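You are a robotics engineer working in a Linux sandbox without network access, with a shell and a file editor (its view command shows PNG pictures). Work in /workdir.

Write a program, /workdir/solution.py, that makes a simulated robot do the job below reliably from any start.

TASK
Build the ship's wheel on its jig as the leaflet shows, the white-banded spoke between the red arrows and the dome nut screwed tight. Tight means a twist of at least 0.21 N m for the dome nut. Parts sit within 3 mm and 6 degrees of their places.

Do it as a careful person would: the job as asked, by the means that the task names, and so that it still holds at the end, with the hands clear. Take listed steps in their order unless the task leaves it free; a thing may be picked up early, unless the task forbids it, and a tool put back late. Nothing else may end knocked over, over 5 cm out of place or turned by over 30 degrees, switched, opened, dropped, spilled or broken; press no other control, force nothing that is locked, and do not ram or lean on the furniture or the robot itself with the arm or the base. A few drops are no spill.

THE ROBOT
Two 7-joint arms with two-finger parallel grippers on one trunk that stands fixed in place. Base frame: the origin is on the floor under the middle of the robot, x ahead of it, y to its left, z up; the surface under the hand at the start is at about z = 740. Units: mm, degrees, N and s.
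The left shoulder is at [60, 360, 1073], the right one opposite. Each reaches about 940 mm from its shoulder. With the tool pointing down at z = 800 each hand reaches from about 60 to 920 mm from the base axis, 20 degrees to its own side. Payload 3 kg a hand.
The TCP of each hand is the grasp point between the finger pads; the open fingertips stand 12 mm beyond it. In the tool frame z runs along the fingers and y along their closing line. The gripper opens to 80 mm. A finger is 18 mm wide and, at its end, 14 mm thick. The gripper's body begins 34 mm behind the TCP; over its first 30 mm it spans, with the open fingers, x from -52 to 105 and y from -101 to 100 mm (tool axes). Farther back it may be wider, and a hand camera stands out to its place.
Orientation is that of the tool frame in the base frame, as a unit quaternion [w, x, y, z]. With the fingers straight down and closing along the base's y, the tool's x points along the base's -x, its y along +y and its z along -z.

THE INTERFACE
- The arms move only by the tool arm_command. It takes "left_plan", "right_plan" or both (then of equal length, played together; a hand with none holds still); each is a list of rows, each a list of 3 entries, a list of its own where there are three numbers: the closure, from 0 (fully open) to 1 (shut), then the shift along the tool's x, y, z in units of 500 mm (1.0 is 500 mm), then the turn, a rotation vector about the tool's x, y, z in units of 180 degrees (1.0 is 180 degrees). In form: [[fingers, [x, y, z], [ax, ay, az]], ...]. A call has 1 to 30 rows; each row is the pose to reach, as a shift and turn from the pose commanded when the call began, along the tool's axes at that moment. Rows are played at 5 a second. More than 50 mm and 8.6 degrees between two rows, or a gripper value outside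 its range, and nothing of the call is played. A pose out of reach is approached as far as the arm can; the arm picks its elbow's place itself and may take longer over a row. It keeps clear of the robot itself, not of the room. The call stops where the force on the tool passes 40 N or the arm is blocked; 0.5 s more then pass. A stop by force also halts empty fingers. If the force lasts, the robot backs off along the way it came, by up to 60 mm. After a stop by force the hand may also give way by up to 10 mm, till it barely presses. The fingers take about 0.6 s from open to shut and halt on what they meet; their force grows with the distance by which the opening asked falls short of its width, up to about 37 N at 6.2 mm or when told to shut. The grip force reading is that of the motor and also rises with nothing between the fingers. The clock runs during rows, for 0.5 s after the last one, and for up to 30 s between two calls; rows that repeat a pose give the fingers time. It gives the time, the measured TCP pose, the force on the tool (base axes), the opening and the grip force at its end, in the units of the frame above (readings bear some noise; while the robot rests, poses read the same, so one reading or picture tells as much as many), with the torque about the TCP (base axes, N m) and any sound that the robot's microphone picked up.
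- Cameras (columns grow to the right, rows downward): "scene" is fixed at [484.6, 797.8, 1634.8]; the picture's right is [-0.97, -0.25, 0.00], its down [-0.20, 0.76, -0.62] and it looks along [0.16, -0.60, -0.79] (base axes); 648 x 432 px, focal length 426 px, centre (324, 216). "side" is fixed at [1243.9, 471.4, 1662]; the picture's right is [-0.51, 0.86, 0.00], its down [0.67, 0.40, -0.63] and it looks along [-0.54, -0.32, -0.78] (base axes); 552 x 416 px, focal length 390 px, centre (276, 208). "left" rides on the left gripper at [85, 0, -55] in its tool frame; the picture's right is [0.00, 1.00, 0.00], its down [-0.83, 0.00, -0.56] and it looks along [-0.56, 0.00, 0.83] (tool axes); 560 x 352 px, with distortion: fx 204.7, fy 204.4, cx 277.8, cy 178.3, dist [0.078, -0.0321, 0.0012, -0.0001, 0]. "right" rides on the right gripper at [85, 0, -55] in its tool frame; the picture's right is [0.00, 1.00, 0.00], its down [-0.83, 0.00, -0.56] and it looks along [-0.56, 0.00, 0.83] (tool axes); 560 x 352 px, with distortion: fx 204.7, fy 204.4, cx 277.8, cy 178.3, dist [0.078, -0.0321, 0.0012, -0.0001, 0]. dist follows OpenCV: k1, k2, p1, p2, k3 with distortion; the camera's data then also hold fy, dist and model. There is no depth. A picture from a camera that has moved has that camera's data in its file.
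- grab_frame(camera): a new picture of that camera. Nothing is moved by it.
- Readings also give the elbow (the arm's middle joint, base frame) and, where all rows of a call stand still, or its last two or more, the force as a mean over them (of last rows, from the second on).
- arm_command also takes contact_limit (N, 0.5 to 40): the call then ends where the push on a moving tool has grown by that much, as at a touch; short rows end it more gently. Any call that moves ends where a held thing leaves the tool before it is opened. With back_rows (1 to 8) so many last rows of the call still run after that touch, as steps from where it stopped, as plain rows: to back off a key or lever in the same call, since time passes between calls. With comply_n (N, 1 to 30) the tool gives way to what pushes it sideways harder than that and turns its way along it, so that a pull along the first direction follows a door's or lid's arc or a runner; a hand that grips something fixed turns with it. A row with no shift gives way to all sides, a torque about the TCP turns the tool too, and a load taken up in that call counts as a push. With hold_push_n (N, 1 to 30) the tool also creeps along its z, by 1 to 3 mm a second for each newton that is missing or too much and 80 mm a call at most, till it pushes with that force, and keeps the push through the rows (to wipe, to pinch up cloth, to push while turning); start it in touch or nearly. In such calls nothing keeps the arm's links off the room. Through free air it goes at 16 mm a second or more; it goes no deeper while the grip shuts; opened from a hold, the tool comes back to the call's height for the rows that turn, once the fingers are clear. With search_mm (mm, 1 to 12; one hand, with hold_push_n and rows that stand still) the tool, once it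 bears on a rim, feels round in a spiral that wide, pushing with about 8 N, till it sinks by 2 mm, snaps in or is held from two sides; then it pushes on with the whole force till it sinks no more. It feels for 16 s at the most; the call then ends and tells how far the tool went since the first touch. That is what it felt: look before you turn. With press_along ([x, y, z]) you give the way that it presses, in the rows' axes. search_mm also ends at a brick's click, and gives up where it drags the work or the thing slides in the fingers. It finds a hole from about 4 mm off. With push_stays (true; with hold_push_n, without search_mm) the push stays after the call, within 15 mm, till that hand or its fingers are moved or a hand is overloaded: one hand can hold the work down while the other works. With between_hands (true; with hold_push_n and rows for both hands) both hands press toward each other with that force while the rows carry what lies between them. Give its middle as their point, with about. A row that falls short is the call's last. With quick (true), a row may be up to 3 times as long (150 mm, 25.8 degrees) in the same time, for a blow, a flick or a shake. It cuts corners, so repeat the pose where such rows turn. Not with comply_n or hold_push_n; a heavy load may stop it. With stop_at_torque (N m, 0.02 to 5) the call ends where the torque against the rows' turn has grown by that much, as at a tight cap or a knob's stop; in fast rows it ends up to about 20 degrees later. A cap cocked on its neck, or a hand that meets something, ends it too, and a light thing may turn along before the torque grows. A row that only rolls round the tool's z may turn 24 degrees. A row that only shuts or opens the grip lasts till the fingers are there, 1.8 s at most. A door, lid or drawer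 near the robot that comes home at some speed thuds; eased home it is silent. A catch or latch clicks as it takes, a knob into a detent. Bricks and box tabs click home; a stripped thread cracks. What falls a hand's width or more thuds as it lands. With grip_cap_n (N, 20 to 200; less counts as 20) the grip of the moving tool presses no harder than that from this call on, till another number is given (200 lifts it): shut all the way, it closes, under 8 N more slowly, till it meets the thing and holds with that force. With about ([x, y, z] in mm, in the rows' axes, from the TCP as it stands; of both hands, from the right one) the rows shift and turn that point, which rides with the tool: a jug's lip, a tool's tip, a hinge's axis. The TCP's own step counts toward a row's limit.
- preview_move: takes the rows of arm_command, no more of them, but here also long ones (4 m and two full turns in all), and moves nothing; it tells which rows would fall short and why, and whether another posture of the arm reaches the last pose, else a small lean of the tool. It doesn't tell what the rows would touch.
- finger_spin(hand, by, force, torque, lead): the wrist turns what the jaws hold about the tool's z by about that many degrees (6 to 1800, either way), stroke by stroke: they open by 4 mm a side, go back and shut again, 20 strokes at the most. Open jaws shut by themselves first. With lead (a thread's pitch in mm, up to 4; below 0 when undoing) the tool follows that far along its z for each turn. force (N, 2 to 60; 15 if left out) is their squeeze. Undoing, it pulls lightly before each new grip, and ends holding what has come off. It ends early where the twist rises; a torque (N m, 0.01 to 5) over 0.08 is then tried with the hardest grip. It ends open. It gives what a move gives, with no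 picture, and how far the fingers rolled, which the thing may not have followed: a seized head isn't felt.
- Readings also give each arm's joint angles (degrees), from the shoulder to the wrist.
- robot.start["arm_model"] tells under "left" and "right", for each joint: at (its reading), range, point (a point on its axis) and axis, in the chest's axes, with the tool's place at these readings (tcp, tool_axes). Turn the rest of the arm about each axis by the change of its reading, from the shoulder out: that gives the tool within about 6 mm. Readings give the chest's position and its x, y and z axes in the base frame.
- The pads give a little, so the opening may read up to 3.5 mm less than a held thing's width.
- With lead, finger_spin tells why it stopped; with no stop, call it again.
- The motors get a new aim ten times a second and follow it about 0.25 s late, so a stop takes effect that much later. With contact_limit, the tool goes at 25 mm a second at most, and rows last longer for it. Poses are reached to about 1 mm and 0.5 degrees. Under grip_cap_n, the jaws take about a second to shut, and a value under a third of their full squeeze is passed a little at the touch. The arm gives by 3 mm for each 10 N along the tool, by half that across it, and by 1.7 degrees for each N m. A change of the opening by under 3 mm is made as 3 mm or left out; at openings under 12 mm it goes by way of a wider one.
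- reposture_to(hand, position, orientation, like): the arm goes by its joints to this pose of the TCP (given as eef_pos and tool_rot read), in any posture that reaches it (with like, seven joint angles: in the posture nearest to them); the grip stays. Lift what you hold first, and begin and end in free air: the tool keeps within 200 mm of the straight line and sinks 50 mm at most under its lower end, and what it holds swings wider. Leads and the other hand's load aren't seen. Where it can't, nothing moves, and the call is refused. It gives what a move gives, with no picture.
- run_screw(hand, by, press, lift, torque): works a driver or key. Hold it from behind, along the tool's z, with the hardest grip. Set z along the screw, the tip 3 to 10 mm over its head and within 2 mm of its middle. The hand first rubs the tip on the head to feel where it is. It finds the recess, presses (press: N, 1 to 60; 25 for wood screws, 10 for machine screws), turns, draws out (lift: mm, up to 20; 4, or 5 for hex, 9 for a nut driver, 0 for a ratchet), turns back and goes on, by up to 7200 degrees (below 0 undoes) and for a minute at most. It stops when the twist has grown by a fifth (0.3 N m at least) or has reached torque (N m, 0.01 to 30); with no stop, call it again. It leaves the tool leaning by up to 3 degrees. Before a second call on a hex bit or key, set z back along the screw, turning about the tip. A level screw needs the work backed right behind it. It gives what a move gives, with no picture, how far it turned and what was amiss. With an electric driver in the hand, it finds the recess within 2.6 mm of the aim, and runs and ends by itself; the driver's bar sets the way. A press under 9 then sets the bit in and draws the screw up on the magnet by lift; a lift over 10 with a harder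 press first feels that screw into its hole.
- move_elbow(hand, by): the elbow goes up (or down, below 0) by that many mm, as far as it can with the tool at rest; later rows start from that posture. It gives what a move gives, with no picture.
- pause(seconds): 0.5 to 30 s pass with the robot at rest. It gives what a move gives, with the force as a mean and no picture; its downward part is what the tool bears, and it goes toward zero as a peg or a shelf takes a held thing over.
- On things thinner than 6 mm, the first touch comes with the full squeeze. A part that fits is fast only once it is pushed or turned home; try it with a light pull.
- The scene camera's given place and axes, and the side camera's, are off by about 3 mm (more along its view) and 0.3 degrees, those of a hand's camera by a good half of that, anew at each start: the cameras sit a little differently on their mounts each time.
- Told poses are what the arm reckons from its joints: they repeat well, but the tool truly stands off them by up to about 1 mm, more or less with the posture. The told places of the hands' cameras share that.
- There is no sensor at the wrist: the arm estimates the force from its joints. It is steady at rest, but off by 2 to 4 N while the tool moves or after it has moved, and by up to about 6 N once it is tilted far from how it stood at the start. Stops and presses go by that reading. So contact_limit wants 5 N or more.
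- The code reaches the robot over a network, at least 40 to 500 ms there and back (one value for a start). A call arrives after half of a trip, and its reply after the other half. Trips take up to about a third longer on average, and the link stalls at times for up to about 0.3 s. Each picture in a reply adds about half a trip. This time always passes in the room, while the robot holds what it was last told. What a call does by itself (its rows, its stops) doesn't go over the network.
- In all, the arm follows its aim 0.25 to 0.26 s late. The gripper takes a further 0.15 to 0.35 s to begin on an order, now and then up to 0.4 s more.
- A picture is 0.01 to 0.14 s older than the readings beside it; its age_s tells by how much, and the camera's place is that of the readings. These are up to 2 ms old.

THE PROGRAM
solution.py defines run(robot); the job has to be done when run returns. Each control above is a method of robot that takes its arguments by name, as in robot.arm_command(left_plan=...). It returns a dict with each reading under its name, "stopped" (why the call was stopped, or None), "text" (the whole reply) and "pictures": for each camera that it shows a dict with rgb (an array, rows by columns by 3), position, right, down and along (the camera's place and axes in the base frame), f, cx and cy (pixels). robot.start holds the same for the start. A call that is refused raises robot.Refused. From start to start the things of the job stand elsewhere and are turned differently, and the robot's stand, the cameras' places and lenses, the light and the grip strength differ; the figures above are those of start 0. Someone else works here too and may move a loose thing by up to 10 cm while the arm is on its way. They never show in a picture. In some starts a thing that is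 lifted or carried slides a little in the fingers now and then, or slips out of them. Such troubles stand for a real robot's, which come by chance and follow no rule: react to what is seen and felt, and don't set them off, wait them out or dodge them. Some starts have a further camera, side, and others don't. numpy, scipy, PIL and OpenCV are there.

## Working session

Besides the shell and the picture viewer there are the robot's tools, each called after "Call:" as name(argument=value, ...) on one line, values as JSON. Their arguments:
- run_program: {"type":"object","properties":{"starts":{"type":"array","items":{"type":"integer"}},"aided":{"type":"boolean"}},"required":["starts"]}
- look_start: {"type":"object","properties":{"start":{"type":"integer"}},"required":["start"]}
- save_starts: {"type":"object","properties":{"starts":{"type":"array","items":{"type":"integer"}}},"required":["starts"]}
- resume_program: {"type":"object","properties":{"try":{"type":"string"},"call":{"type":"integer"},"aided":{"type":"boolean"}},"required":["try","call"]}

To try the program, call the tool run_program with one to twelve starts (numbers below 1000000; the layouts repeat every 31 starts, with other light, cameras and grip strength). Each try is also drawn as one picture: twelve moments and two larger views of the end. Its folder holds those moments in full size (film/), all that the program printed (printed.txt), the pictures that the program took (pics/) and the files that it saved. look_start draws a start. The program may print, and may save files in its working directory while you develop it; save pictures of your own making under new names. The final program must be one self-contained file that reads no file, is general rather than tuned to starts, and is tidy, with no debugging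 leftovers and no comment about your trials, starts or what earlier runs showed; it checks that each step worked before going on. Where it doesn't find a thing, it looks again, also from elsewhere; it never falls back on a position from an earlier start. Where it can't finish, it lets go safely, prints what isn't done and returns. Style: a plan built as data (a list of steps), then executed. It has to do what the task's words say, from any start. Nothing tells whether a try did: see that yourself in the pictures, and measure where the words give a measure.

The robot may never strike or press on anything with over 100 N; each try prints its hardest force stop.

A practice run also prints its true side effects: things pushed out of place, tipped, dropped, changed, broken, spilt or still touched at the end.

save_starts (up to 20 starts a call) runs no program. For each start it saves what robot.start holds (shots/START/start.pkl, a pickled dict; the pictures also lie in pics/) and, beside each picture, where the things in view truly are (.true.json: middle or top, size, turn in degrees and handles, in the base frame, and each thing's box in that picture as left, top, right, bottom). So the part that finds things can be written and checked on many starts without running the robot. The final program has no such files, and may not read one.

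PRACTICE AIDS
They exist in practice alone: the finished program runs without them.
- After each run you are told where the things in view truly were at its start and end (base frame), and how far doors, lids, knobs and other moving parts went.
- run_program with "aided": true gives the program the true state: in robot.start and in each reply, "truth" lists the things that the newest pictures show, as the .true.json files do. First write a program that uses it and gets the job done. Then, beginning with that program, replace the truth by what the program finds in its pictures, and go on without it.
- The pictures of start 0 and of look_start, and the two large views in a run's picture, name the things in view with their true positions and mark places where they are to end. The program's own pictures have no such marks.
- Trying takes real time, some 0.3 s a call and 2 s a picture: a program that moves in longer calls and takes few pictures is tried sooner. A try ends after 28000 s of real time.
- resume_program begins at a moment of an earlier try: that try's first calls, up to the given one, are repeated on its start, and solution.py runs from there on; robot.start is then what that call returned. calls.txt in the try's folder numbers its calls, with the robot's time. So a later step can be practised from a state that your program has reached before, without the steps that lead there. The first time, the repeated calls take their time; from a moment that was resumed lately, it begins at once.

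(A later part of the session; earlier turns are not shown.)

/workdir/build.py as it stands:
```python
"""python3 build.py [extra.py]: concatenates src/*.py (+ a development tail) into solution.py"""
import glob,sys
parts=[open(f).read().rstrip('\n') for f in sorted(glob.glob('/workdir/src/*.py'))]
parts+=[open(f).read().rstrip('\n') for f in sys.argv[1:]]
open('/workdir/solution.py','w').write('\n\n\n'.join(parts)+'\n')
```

```bash
cd /workdir; sed -n '880,1178p' solution.py
```

```text
def contrast(views, images, points, other_images, other_points):
    """A worth for poses: the evidence at the points, less that at the other points."""
    return lambda poses: (mean_evidence(views, images, points, poses)
                          - mean_evidence(views, other_images, other_points, poses))


def find_leaflet(views, jig):
    """The leaflet's stand beyond the jig, by the pattern of its pictures, or None."""
    pictures, paper = leaflet_marks()
    foot = frame((0, 0, -JIG_THICKNESS)) @ jig.pose
    views = best_views(views, Body(foot @ frame((240, 0, 0)), shape=LEAFLET), 5, pictures)
    if not views:
        return None
    images = [evidence(view, "print") for view in views]
    poses = np.array([foot @ frame((x, y, 0), yaw) for x, y, yaw in
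                      product(range(150, 350, 14), range(-160, 170, 14), range(-20, 21, 5))])
    poses, values = evolve(poses, contrast(views, images, pictures, images, paper), np.array((5, 5, 0, 0, 0, 2)), 8)
    return Body(poses[0], shape=LEAFLET) if values[0] > 0.5 else None


def halo_points(shape, lie):
    """Points in a level ring round a shape that lies so."""
    low = np.full(2, -140.0)
    outline = cv2.findContours(cv2.dilate(footprint(shape, lie, low, (140, 140)), disc(12)),
                               cv2.RETR_EXTERNAL, cv2.CHAIN_APPROX_NONE)[0][0][:, 0, ::-1]
    places = low + CELL * outline[::len(outline) // 20]
    return np.c_[places, np.zeros(len(places))]


def find_fallen(views, kind, place, things, likely):
    """A part that lies anyhow near a place, even on other things, or at one of the likely poses.
    Returns its pose and a score."""
    images = [evidence(view, kind.stuff, things) for view in views]
    surplus = [np.maximum(image, 0) for image in images]
    spots = place + np.array(list(product(range(-120, 121, 10), repeat=2)))
    floors = np.minimum(Relief(things, 8).under(spots), TABLE_HEIGHT + 40)
    guesses = list(likely)
    for pitch, roll in kind.lies:
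        lie = frame(pitch=pitch, roll=roll) @ frame(-kind.shape.middle)
        core, halo = carry(lie, core_points(kind.shape)), halo_points(kind.shape, lie)
        headings = np.array(turns(0, 12) if kind.stuff == "wood" else turns(0, 45 if pitch % 180 else 360))
        poses = np.tile(headings, (len(spots), 1, 1))
        poses[:, :3, 3] = np.c_[spots, floors - core[:, 2].min()].repeat(len(headings), 0)
        poses, values = evolve(poses, contrast(views, images, core, surplus, halo), np.array((4, 4, 4, 6, 5, 5)))
        guesses += [poses[0] @ lie @ twin for twin in kind.twins if values[0] > 0.05]
    rough = [measure(views, kind, guess, (4, 4, 4, 12, 12, 12), things, ROUGH) for guess in guesses]
    rough = [(pose, score) for pose, score in rough if kind.stuff == "wood" or tilt_of(pose) < 150]
    rough = sorted(rough, key=lambda measurement: -measurement[1])[:3]
    return best_of([(None, 0)] + [measure(views, kind, pose, (3, 3, 3, 8, 8, 8), things) for pose, _ in rough])


# ---------------------------------------------------------------------------------------------
# The arms

DOWN = frame(pitch=180)
FULL_OPENING = 80.0
CAMERA_PLACE = (85, 0, -54.5)
UPPER_ARM, FOREARM, WRIST_BEHIND, WRIST_ASIDE = 326.6, 392.8, 207.0, 88.0
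STRAIGHT_ELBOW, UPPER_ARM_SET = 26.8, 14.6
ELBOW_RADIUS, WRIST_RADIUS, GRIPPER_RADIUS = 125.0, 70.0, 120.0
GRIPPER = gripper_points(FULL_OPENING)
TRAVEL_HEIGHT = TABLE_HEIGHT + 140
SWEEP = 140.0   # the room that the gripper's body needs round it as it swings


class Trouble(Exception):
    """An attempt went wrong in a way that another attempt may mend."""


def nearest_along(path, pose):
    """The pose on the straight lines through the path that is nearest to the given one."""
    between = [a @ from_twist(share * to_twist(inverse(a) @ b))
               for a, b in zip(path, path[1:]) for share in np.linspace(0, 1, 11)]
    return min(between, key=lambda other: np.linalg.norm(to_twist(inverse(other) @ pose)))


class Arm:
    def __init__(self, robot, name):
        self.robot, self.name, self.state = robot, name, robot.start
        self.side = 1 if name == "left" else -1
        self.shoulder = np.add(robot.start["chest position"], robot.start["arm_model"][name]["point"][0])
        self.home = frame((400, self.side * 425, TABLE_HEIGHT + 340)) @ DOWN
        self.room = abs(self.home[1, 3]) + GRIPPER_RADIUS   # how far out to its own side the arm may go
        self.closure = 0.0
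        self.mount = Body(np.eye(4))
        self.table = None        # the table's tint in this hand's camera
        self.leaflet = None
        self.error = np.eye(4)   # from where the arm reckons its tool to be to where it was seen
        self.aim = self.told     # the pose last commanded, from which rows are counted
        self.part = None         # the part in the fingers
        self.held = None         # its pose in the tool's axes
        self.least_gap = 0.0     # fingers that shut farther have lost it, even if they meet something else
        self.slipped = False
        self.jams = 0            # moves in a row that were stopped on their way
        self.failures = []       # poses that the arm did not get to

    def read(self, name):
        return self.state[f"{self.name}_{name}"]

    @property
    def told(self):
        pose = frame(self.read("eef_pos"))
        pose[:3, :3] = Rotation.from_quat(np.roll(self.read("tool_rot"), -1)).as_matrix()
        return pose

    @property
    def pose(self):
        return self.error @ self.told

    def bearing(self, place):
        return heading(place[:2] - self.shoulder[:2])

    def in_plane(self, pose):
        """The arm in one plane with the tool's z, elbow up: the way out from the shoulder, square to
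        that z, then the upper arm's rise from it and the elbow's bend, in radians."""
        z, way = pose[:3, 2], pose[:3, 3] - self.shoulder
        out = unit(way - (way @ z) * z)
        ahead, up = way @ out - WRIST_ASIDE, WRIST_BEHIND - way @ z
        span = min(max(math.hypot(ahead, up), 100), UPPER_ARM + FOREARM)
        bend = math.acos(min((span ** 2 - UPPER_ARM ** 2 - FOREARM ** 2) / (2 * UPPER_ARM * FOREARM), 1))
        rise = math.atan2(up, ahead) + math.atan2(FOREARM * math.sin(bend), UPPER_ARM + FOREARM * math.cos(bend))
        return out, rise, bend

    def posture(self, pose):
        """Joint angles that reach the pose with the arm in one plane."""
        (x, y, _), (out, rise, bend) = pose[:3, :3].T, self.in_plane(pose)
        upper, elbow = 90 - UPPER_ARM_SET - math.degrees(rise), STRAIGHT_ELBOW + math.degrees(bend)
        roll = self.side * math.degrees(math.atan2(-out @ y, -out @ x))
        return np.array([-self.side * self.bearing(pose[:3, 3]), upper - math.degrees(math.asin(out[2])),
                         0, elbow, 0, 180 - upper - elbow, wrap(roll + 45) - 45])

    def strain(self, pose):
        """Above zero where the pose is too far away, below zero where it is too near."""
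        joints = self.posture(pose)
        return max(39 - joints[3], 0) - max(joints[3] - 168, 7 - joints[5], 0)

    def overhang(self, pose):
        """By how much the elbow, the wrist or the gripper would stand out of the arm's room."""
        z, (out, rise, _) = pose[:3, 2], self.in_plane(pose)
        elbow = self.shoulder + UPPER_ARM * (math.cos(rise) * out - math.sin(rise) * z)
        wrist = pose[:3, 3] - WRIST_BEHIND * z - WRIST_ASIDE * out
        return max(self.side * elbow[1] + ELBOW_RADIUS, self.side * wrist[1] + WRIST_RADIUS,
                   (self.side * carry(pose, GRIPPER)[:, 1]).max()) - self.room

    def within_reach(self, pose):
        """The pose, moved level toward or away from the shoulder as far as need be."""
        out = unit((pose[:3, 3] - self.shoulder) * (1, 1, 0))
        for _ in range(80):
            strain = self.strain(pose)
            if not strain:
                break
            pose = shifted(pose, -4 * np.sign(strain) * out)
        return pose

    def in_free_air(self, pose):
        """The pose, lifted to the travel height and drawn back from the leaflet and the table's end."""
        inward = max(self.side * pose[1, 3] + GRIPPER_RADIUS - self.room, self.overhang(pose), 0)
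        pose = shifted(pose, (0, -self.side * inward, max(TRAVEL_HEIGHT - pose[2, 3], 0)))
        if self.leaflet:
            ahead, _, up = carry(inverse(self.leaflet.pose) @ pose, (0, 0, -40))
            pose = shifted(pose, -max(ahead + SWEEP - up * LEAFLET_LEAN, 0) * self.leaflet.pose[:3, 0])
        return self.within_reach(pose)

    def command(self, rows, **options):
        plan = [[self.closure, (row[:3] / 500).tolist(), (row[3:] / 180).tolist()] for row in rows]
        self.state = self.robot.arm_command(**{f"{self.name}_plan": plan}, **options)
        self.slipped |= "left the tool" in (self.state["stopped"] or "") or self.read("finger_gap") < self.least_gap
        return self.state["stopped"]

    def follow(self, poses, stride=45.0, **options):
        """Pass through the poses in straight lines. Returns why the arm stopped, if it did."""
        path = [self.aim]
        for pose in poses:
            start, twist = path[-1], to_twist(inverse(self.error @ path[-1]) @ pose)
            count = math.ceil(max(np.linalg.norm(twist[:3]) / stride, np.linalg.norm(twist[3:]) / 8, 0.1))
            path += [start @ from_twist(twist * (k + 1) / count) for k in range(count)]
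        path.append(path[-1])
        for first in range(1, len(path), 30):
            rows = path[first:first + 30]
            stopped = self.command([to_twist(inverse(self.aim) @ pose) for pose in rows], **options)
            if not stopped:
                self.aim = rows[-1]
            else:
                self.aim = nearest_along([self.aim] + rows, self.told) if "row's line" in stopped else self.told
            if self.part and self.slipped:
                raise Trouble(f"the {self.part.kind.name} slipped out of the fingers")
            if stopped:
                return stopped
        return None

    def go(self, *poses, **options):
        """Follow poses through free air."""
        stopped = self.follow(poses, **options)
        lag = to_twist(inverse(self.aim) @ self.told)
        if np.linalg.norm(lag[:3]) > 2.2 or np.linalg.norm(lag[3:]) > 1:
            self.aim = self.told
            stopped = stopped or self.follow(poses[-1:], **options)
        self.jams = self.jams + 1 if stopped else 0
        if stopped or np.linalg.norm(self.pose[:3, 3] - poses[-1][:3, 3]) > 6:
            self.fail(poses[-1], stopped or "out of reach")

    def fail(self, pose, why):
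        self.failures.append(pose)
        raise Trouble(f"the {self.name} arm fell short: {why}")

    def withdraw(self):
        """Straight up, then back into free air."""
        up = self.within_reach(shifted(self.pose, (0, 0, max(TRAVEL_HEIGHT - self.pose[2, 3], 0))))
        if np.linalg.norm((self.in_free_air(up) - self.pose)[:3, 3]) > 10:
            self.go(up, self.in_free_air(up))

    def travel(self, pose):
        """Take the empty hand to the pose from above, in a fresh posture."""
        self.withdraw()
        above = self.in_free_air(pose)
        turn = np.roll(Rotation.from_matrix(above[:3, :3]).as_quat(), 1)
        self.error = np.eye(4)
        try:
            self.state = self.robot.reposture_to(hand=self.name, position=above[:3, 3].tolist(),
                                                 orientation=turn.tolist(), like=self.posture(above).tolist())
        except self.robot.Refused as refusal:
            self.fail(pose, refusal)
        self.aim = self.told if self.state["stopped"] else above
        if self.state["stopped"]:
            self.fail(pose, self.state["stopped"])
        if np.linalg.norm(above - pose) > 1:
            self.go(pose)

    def open_to(self, opening):
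        """Returns the opening that the fingers reach."""
        self.closure = 1 - min(opening / FULL_OPENING, 1)
        self.command([np.zeros(6)] * 3)
        return self.read("finger_gap")

    def hold(self, part, grip):
        """Count the part as being in the fingers."""
        self.part, self.held, self.least_gap = part, inverse(grip.pose), max(grip.width / 2, 6)
        self.slipped = False

    def feel(self):
        """Press the held part down lightly and feel round in a spiral, till it sinks over its post."""
        self.command([np.zeros(6)] * 2, hold_push_n=8, search_mm=3, press_along=(-self.told[2, :3]).tolist())
        self.aim = self.told

    def spin(self, by, torque):
        """Screw the nut between the fingers down. Returns whether it stood the torque."""
        self.state = self.robot.finger_spin(hand=self.name, by=by, force=20, torque=torque, lead=THREAD_PITCH)
        self.aim = self.told
        return "rose to the torque" in (self.state["stopped"] or "")

    def look(self):
        self.error = np.eye(4)
        picture = self.robot.grab_frame(camera=self.name)["pictures"][self.name]
        view = View({**picture, "position": carry(self.pose, CAMERA_PLACE)}, self.mount, self.table)
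        view.blockers = [Body(self.pose, shape=finger_shape(self.read("finger_gap")))]
        return view


# ---------------------------------------------------------------------------------------------
# Choosing grips and ways

SPARE_OPENING = 7.0
TOPPLING = 60   # a segment on its side is set down at this tilt and then pushed over
PITCHES = (0, 8, 14, 20, 26, 31, 36, 41, -8, -14, -20)


@dataclass(frozen=True, eq=False)
class Grip:
    pose: np.ndarray   # of the tool, in the part's axes
    width: float
    cost: float = 0.0


@dataclass
class Way:
    """An arm takes a part with a grip and puts it at `goal`: its seat, or a place on the table."""
    cost: float
    arm: Arm = None
    grip: Grip = None
    goal: np.ndarray = None
    final: bool = False


@lru_cache(maxsize=None)
def open_gripper(width):
    return gripper_points(width + SPARE_OPENING)


@lru_cache(maxsize=None)
def seating_grips(kind):
    """Grips with the fingertips just clear of what lies under them, the handiest first."""
    tips = open_gripper(kind.width)[open_gripper(kind.width)[:, 2] > 0]
    grips = []
    for aim, pitch in product(kind.aims, (0,) if kind is NUT else PITCHES):
        lean = DOWN @ frame(pitch=pitch)
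        pose = aim @ shifted(lean, (*-4 * lean[:2, 2], kind.ledge + 3 - carry(lean, tips)[:, 2].min()))
        blind = kind in SPOKES and pose[0, 0] > 0   # the camera sees the tenon only from its own side
        grips.append(Grip(pose, kind.width, max(0.5 * pitch, -pitch) + 0.4 * apart(aim, DOWN) + 6 * blind))
    return sorted(grips, key=lambda grip: grip.cost)
```

```bash
cd /workdir; python3 build.py devtail.py; md5sum solution.py
```

```text
d7098fbd37f776100990ec7954fdaae0  solution.py
```

Call:
run_program(starts=[695])

```text
start 695: the program ran to its end; ended at 968 s after 435 calls; force stops 0; side effects: none; picture: runs/060_start695/film.png
truly, at the start (base frame, mm): wheel hub middle [631.0, -90.0, 758.0], turned -5.0 degrees; wheel spoke middle [529.0, 488.0, 751.0], turned 91.0 degrees; rim segment middle [320.0, -152.0, 750.0], turned 4.0 degrees; wheel spoke middle [387.0, 411.0, 751.0], turned -89.0 degrees; rim segment middle [414.0, -392.0, 750.0], turned 139.0 degrees; king spoke middle [436.0, 508.0, 751.0], turned 93.0 degrees; rim segment middle [384.0, -123.0, 750.0], turned -13.0 degrees; wheel spoke middle [641.0, 353.0, 751.0], turned 88.0 degrees; rim segment middle [538.0, -299.0, 750.0], turned -27.0 degrees; wheel spoke middle [284.0, 482.0, 751.0], turned -91.0 degrees; rim segment middle [574.0, -191.0, 750.0], turned 103.0 degrees; wheel spoke middle [487.0, 461.0, 751.0], turned -91.0 degrees; rim segment middle [413.0, -246.0, 750.0], turned -5.0 degrees; wheel spoke middle [589.0, 367.0, 751.0], turned -86.0 degrees; rim segment middle [482.0, -109.0, 750.0], turned -1.0 degrees; wheel spoke middle [336.0, 505.0, 751.0], turned 82.0 degrees
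truly, at the end (base frame, mm): wheel hub middle [485.0, 120.0, 770.0], turned 0.0 degrees; wheel spoke middle [558.0, 192.0, 763.0], turned 45.0 degrees; rim segment middle [440.0, 227.0, 762.0], turned 113.0 degrees; wheel spoke middle [381.0, 119.0, 763.0], turned -180.0 degrees; rim segment middle [377.0, 74.0, 762.0], turned -157.0 degrees; king spoke middle [589.0, 119.0, 763.0], turned 0.0 degrees; rim segment middle [529.0, 228.0, 762.0], turned 67.0 degrees; wheel spoke middle [485.0, 223.0, 763.0], turned 90.0 degrees; rim segment middle [593.0, 75.0, 762.0], turned -24.0 degrees; wheel spoke middle [412.0, 192.0, 763.0], turned 135.0 degrees; rim segment middle [376.0, 164.0, 762.0], turned 157.0 degrees; wheel spoke middle [412.0, 46.0, 763.0], turned -135.0 degrees; rim segment middle [529.0, 11.0, 762.0], turned -68.0 degrees; wheel spoke middle [485.0, 17.0, 763.0], turned -90.0 degrees; rim segment middle [593.0, 164.0, 762.0], turned 23.0 degrees; wheel spoke middle [557.0, 47.0, 763.0], turned -45.0 degrees
seat the hub: the hub is no longer where it was
```

```bash
cd /workdir; cp final_058.py solution.py; md5sum solution.py; d=$(ls -d runs/060_*); echo $d; awk '/STEP seat the segment at 157.5/{f=1} /STEP seat the segment at 337.5/{f=0} f' $d/log.txt | grep -v -E "look|elbow" | cut -c1-220 | head -170
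```

```text
354dd369ce297394abb09541218665f2  solution.py
runs/060_start695
STEP seat the segment at 157.5 degrees
 way right 17 final [ 574.41 -188.06] lean 0 [126.  21.   6.] [112.  30.  -8.]
   cmd left 4 {} None
   swing left [ 0.2   0.1   0.4  -0.   -0.23 -0.23] [-11. -37.   0. 152.   0.  65. -11.] [-10. -37.  -0. 152.  -0.  65. -10.] None
   swing right [ 0.07  0.18  0.1   0.01 -0.11  0.04] [ 18.  16.   0. 129.   0.  35.   6.] [ 18.  16.   1. 129.  -1.  35.   6.] None
   cmd right 3 {} None
 inspect [-0.43  0.22 -1.    0.    0.   -0.03] 0.91
 way right 17 final [ 574.3  -188.53] lean 0 [126.  20.   6.] [112.  30.  -8.]
   cmd right 3 {} None
   cmd right 3 {} None
   cmd right 8 {'contact_limit': 10} None
 down None [-0.35  0.16 -0.4   0.03 -0.23  0.01] [0.2, -0.4, 0.7] 32.8
   cmd right 3 {} None
 gap 26.1 25.0
 path 23 [786, 786, 786, 786, 800, 800, 800, 800]
   cmd right 24 {} None
 brought [ 44.  36.  15. 112. -16.  34.   2.] 26.1
  sight 0.82 [ 0.15 -0.45  0.83 -0.1  -0.03 -0.01]
  held [ 0.53  0.12  0.54  0.03  0.31 -0.14] 0.83 [] 
   refresh spoke [-0.03 -0.22  0.24] 0.79
   cmd right 3 {} None
   cmd right 21 {'contact_limit': 6.0} None
  lower  [ 0.36 -0.02 -0.15 -0.19  0.15 -0.2 ] [1.2, -0.7, 0.5]
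   cmd right 3 {} None
   cmd right 3 {} None
   cmd right 3 {} None
   cmd right 2 {} None
  sight 0.85 [ 0.44 -0.43  0.53 -0.11 -0.1  -0.08]
 confirm [-0.01 -0.19 -0.47 -3.47 -2.57 -0.9 ] 0.88
   refresh segment [-0.29  1.36  0.47] 0.87
   refresh spoke [ 0.2   0.17 -0.08] 0.83
   refresh spoke [ 0.35  0.4  -0.14] 0.83
 nominal [-0.28  1.18 -0.36]
STEP seat the segment at 247.5 degrees
 way right 1 final [ 783.85 -167.05] lean 0 [  70.   49. -105.] [ 129.   20. -114.]
   cmd right 4 {} None
   swing right [ 0.34 -0.02  0.2   0.06  0.1   0.11] [  17.   33.    0.  101.    0.   46. -103.] [  15.   33.    2.  101.   -1.   46. -102.] None
   cmd right 4 {} None
 inspect [1.57 0.28 0.08 0.   0.   0.21] 0.84
 way right 1 final [ 782.63 -168.08] lean 0 [  70.   49. -106.] [ 129.   20. -114.]
   cmd right 3 {} None
   cmd right 3 {} None
   cmd right 8 {'contact_limit': 10} None
 down None [ 0.24 -0.17  0.35  0.06  0.1  -0.18] [0.3, -1.8, -2.8] 33.1
   cmd right 3 {} None
 gap 26.1 24.6
 path 18 [786, 786, 786, 786, 800, 800]
   cmd right 19 {} None
 brought [  31.   26.   12.  130.  -12.   25. -105.] 26.1
  sight 0.82 [ 0.29 -0.42  0.47 -0.01 -0.08 -0.02]
  held [ 0.44 -0.6  -0.19 -0.7   0.4   0.17] 0.8 [] 
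   refresh spoke [-0.08 -0.    0.  ] 0.77
   cmd right 3 {} None
   cmd right 21 {'contact_limit': 6.0} None
  lower  [-0.05  0.01  0.3  -0.02 -0.09  0.08] [0.8, -0.3, 2.2]
   cmd right 3 {} None
   cmd right 3 {} None
   cmd right 3 {} None
   cmd right 2 {} None
  sight 0.82 [-0.17 -0.44  0.41 -0.05 -0.04 -0.03]
 confirm [ 0.22 -0.47 -1.42 -0.52 -1.77  0.71] 0.91
   refresh segment [-0.33  1.01  0.08] 0.87
   refresh spoke [-0.12  0.22 -0.08] 0.86
   refresh spoke [-0.16  0.73  0.47] 0.84
 nominal [-0.13  0.54  0.79]
```

```bash
cd /workdir; for d in runs/058_* runs/059_* runs/060_*; do echo -n "$d: "; awk '{if($4=="finger_spin") printf "%d:%.0fs ", $1, $2-p; p=$2} END{print ""}' $d/calls.txt; done; grep " spin" runs/060_start695/log.txt | cut -c1-900
```

```text
runs/058_start675: 397:50s 409:64s 410:45s 411:12s 
runs/058_start676: 392:42s 404:64s 405:36s 406:30s 
runs/058_start677: 432:42s 444:66s 445:46s 446:13s 
runs/058_start678: 420:53s 432:65s 433:46s 434:12s 
runs/058_start679: 384:50s 397:63s 398:44s 399:12s 
runs/058_start680: 404:50s 416:63s 417:35s 418:12s 
runs/058_start681: 405:40s 417:62s 418:43s 419:11s 
runs/058_start682: 501:41s 513:63s 514:43s 515:12s 
runs/058_start683: 388:43s 400:68s 401:48s 402:16s 
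runs/058_start684: 385:42s 397:65s 398:46s 399:13s 
runs/058_start685: 371:42s 383:64s 384:36s 385:13s 
runs/058_start704: 509:52s 521:65s 522:47s 523:24s 
runs/059_start686: 415:51s 428:66s 429:46s 430:12s 
runs/059_start687: 399:43s 411:66s 412:37s 413:13s 
runs/059_start688: 368:52s 380:66s 381:47s 382:13s 
runs/059_start689: 513:52s 526:64s 527:58s 528:12s 
runs/059_start690: 407:52s 420:65s 421:47s 422:13s 
runs/059_start691: 384:52s 397:66s 398:47s 399:13s 
runs/059_start692: 408:50s 420:62s 421:44s 422:12s 
runs/059_start693: 394:42s 406:65s 407:46s 408:13s 
runs/059_start694: 414:50s 426:62s 427:44s 428:12s 
runs/059_start695: 514:42s 526:64s 527:37s 528:12s 
runs/059_start696: 380:52s 392:65s 393:47s 394:12s 
runs/059_start697: 391:52s 403:66s 404:67s 405:13s 
runs/060_start695: 410:42s 422:64s 423:36s 424:12s 
 spin ['t: 811.7', 'fingers rolled: 720.0', 'strokes: 5'] [484.87 119.97 814.13] 42.5
 spin ['t: 893.5', 'fingers rolled: 1100.0', 'strokes: 7'] [484.9 118.9 808.7] 42.5
 spin ['t: 929.5', 'fingers rolled: 312.0', 'strokes: 4', 'stopped: the twist at the wrist rose to the torque asked for'] [485.4 119.7 807.7] 42.5
 spin ['t: 941.6', 'fingers rolled: 0.0', 'strokes: 2', 'stopped: the twist at the wrist rose to the torque asked for'] [485.7 119.6 807.6] 42.5
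```

```bash
cd /workdir; cat > solution.py <<'E'
def run(robot):
    print(robot.start.get("stopped"))
    print(robot.start.get("text"))
E
```

```text
(no output)
```

Call:
resume_program(try="059_start695", call=387)

```text
start 695: the program ran to its end; ended at 728 s after 0 calls; force stops 0; side effects: wheel rim is still touched; picture: runs/061_start695/film.png
truly, at the start (base frame, mm): wheel hub middle [631.0, -90.0, 758.0], turned -5.0 degrees; wheel spoke middle [529.0, 488.0, 751.0], turned 91.0 degrees; rim segment middle [320.0, -152.0, 750.0], turned 4.0 degrees; wheel spoke middle [387.0, 411.0, 751.0], turned -89.0 degrees; rim segment middle [414.0, -392.0, 750.0], turned 139.0 degrees; king spoke middle [436.0, 508.0, 751.0], turned 93.0 degrees; rim segment middle [384.0, -123.0, 750.0], turned -13.0 degrees; wheel spoke middle [641.0, 353.0, 751.0], turned 88.0 degrees; rim segment middle [538.0, -299.0, 750.0], turned -27.0 degrees; wheel spoke middle [284.0, 482.0, 751.0], turned -91.0 degrees; rim segment middle [574.0, -191.0, 750.0], turned 103.0 degrees; wheel spoke middle [487.0, 461.0, 751.0], turned -91.0 degrees; rim segment middle [413.0, -246.0, 750.0], turned -5.0 degrees; wheel spoke middle [589.0, 367.0, 751.0], turned -86.0 degrees; rim segment middle [482.0, -109.0, 750.0], turned -1.0 degrees; wheel spoke middle [336.0, 505.0, 751.0], turned 82.0 degrees
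truly, at the end (base frame, mm): wheel hub middle [485.0, 120.0, 770.0], turned 0.0 degrees; wheel spoke middle [558.0, 193.0, 763.0], turned 45.0 degrees; rim segment middle [440.0, 228.0, 762.0], turned 113.0 degrees; wheel spoke middle [382.0, 120.0, 763.0], turned -180.0 degrees; rim segment middle [377.0, 75.0, 762.0], turned -157.0 degrees; king spoke middle [588.0, 120.0, 763.0], turned 0.0 degrees; rim segment middle [530.0, 228.0, 762.0], turned 68.0 degrees; wheel spoke middle [485.0, 224.0, 763.0], turned 90.0 degrees; rim segment middle [538.0, -299.0, 750.0], turned -27.0 degrees; wheel spoke middle [411.0, 193.0, 763.0], turned 135.0 degrees; rim segment middle [377.0, 164.0, 762.0], turned 158.0 degrees; wheel spoke middle [412.0, 47.0, 763.0], turned -135.0 degrees; rim segment middle [530.0, 12.0, 762.0], turned -67.0 degrees; wheel spoke middle [485.0, 17.0, 763.0], turned -90.0 degrees; rim segment middle [594.0, 165.0, 762.0], turned 22.0 degrees; wheel spoke middle [558.0, 47.0, 763.0], turned -45.0 degrees
stopped in row 5 (right hand): the force on the tool changed by as much as was asked; the commanded pose now lies on the row's line, as far along as the tool got
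t: 727.8
left_eef_pos: [400.0, 424.8, 1080.1]
left_tool_rot: [-0.002, -0.002, 1.0, 0.0]
left_force: [0.1, 0.8, 0.4]
left_wrist_torque: [-0.02, 0.09, 0.07]
left_finger_gap: 80.0
left_grip_force: 0.1
left_joint angles: [-10.2, -36.9, -0.5, 152.0, -0.4, 65.1, -10.3]
left_elbow: [-61.9, 339.1, 1374.9]
right_eef_pos: [443.2, 9.7, 789.2]
right_tool_rot: [0.006, 0.982, -0.19, -0.021]
right_force: [-0.9, -2.0, 1.4]
right_wrist_torque: [0.25, -0.02, -0.06]
right_finger_gap: 26.1
right_grip_force: 25.1
right_joint angles: [29.2, 28.3, 13.3, 128.2, -10.9, 26.6, -107.3]
right_elbow: [242.8, -235.8, 1313.2]
right joints allow a turn about the tool's z of: [270.0, -130.0]
chest position: [0.0, 0.0, 1073.1]
chest axes: [[1.0, 0.0, 0.0], [0.0, 1.0, 0.0], [0.0, 0.0, 1.0]]
stopped in row 5 (right hand): the force on the tool changed by as much as was asked; the commanded pose now lies on the row's line, as far along as the tool got
```

```bash
cd /workdir; cp final_058.py solution.py; md5sum solution.py
```

```text
354dd369ce297394abb09541218665f2  solution.py
```

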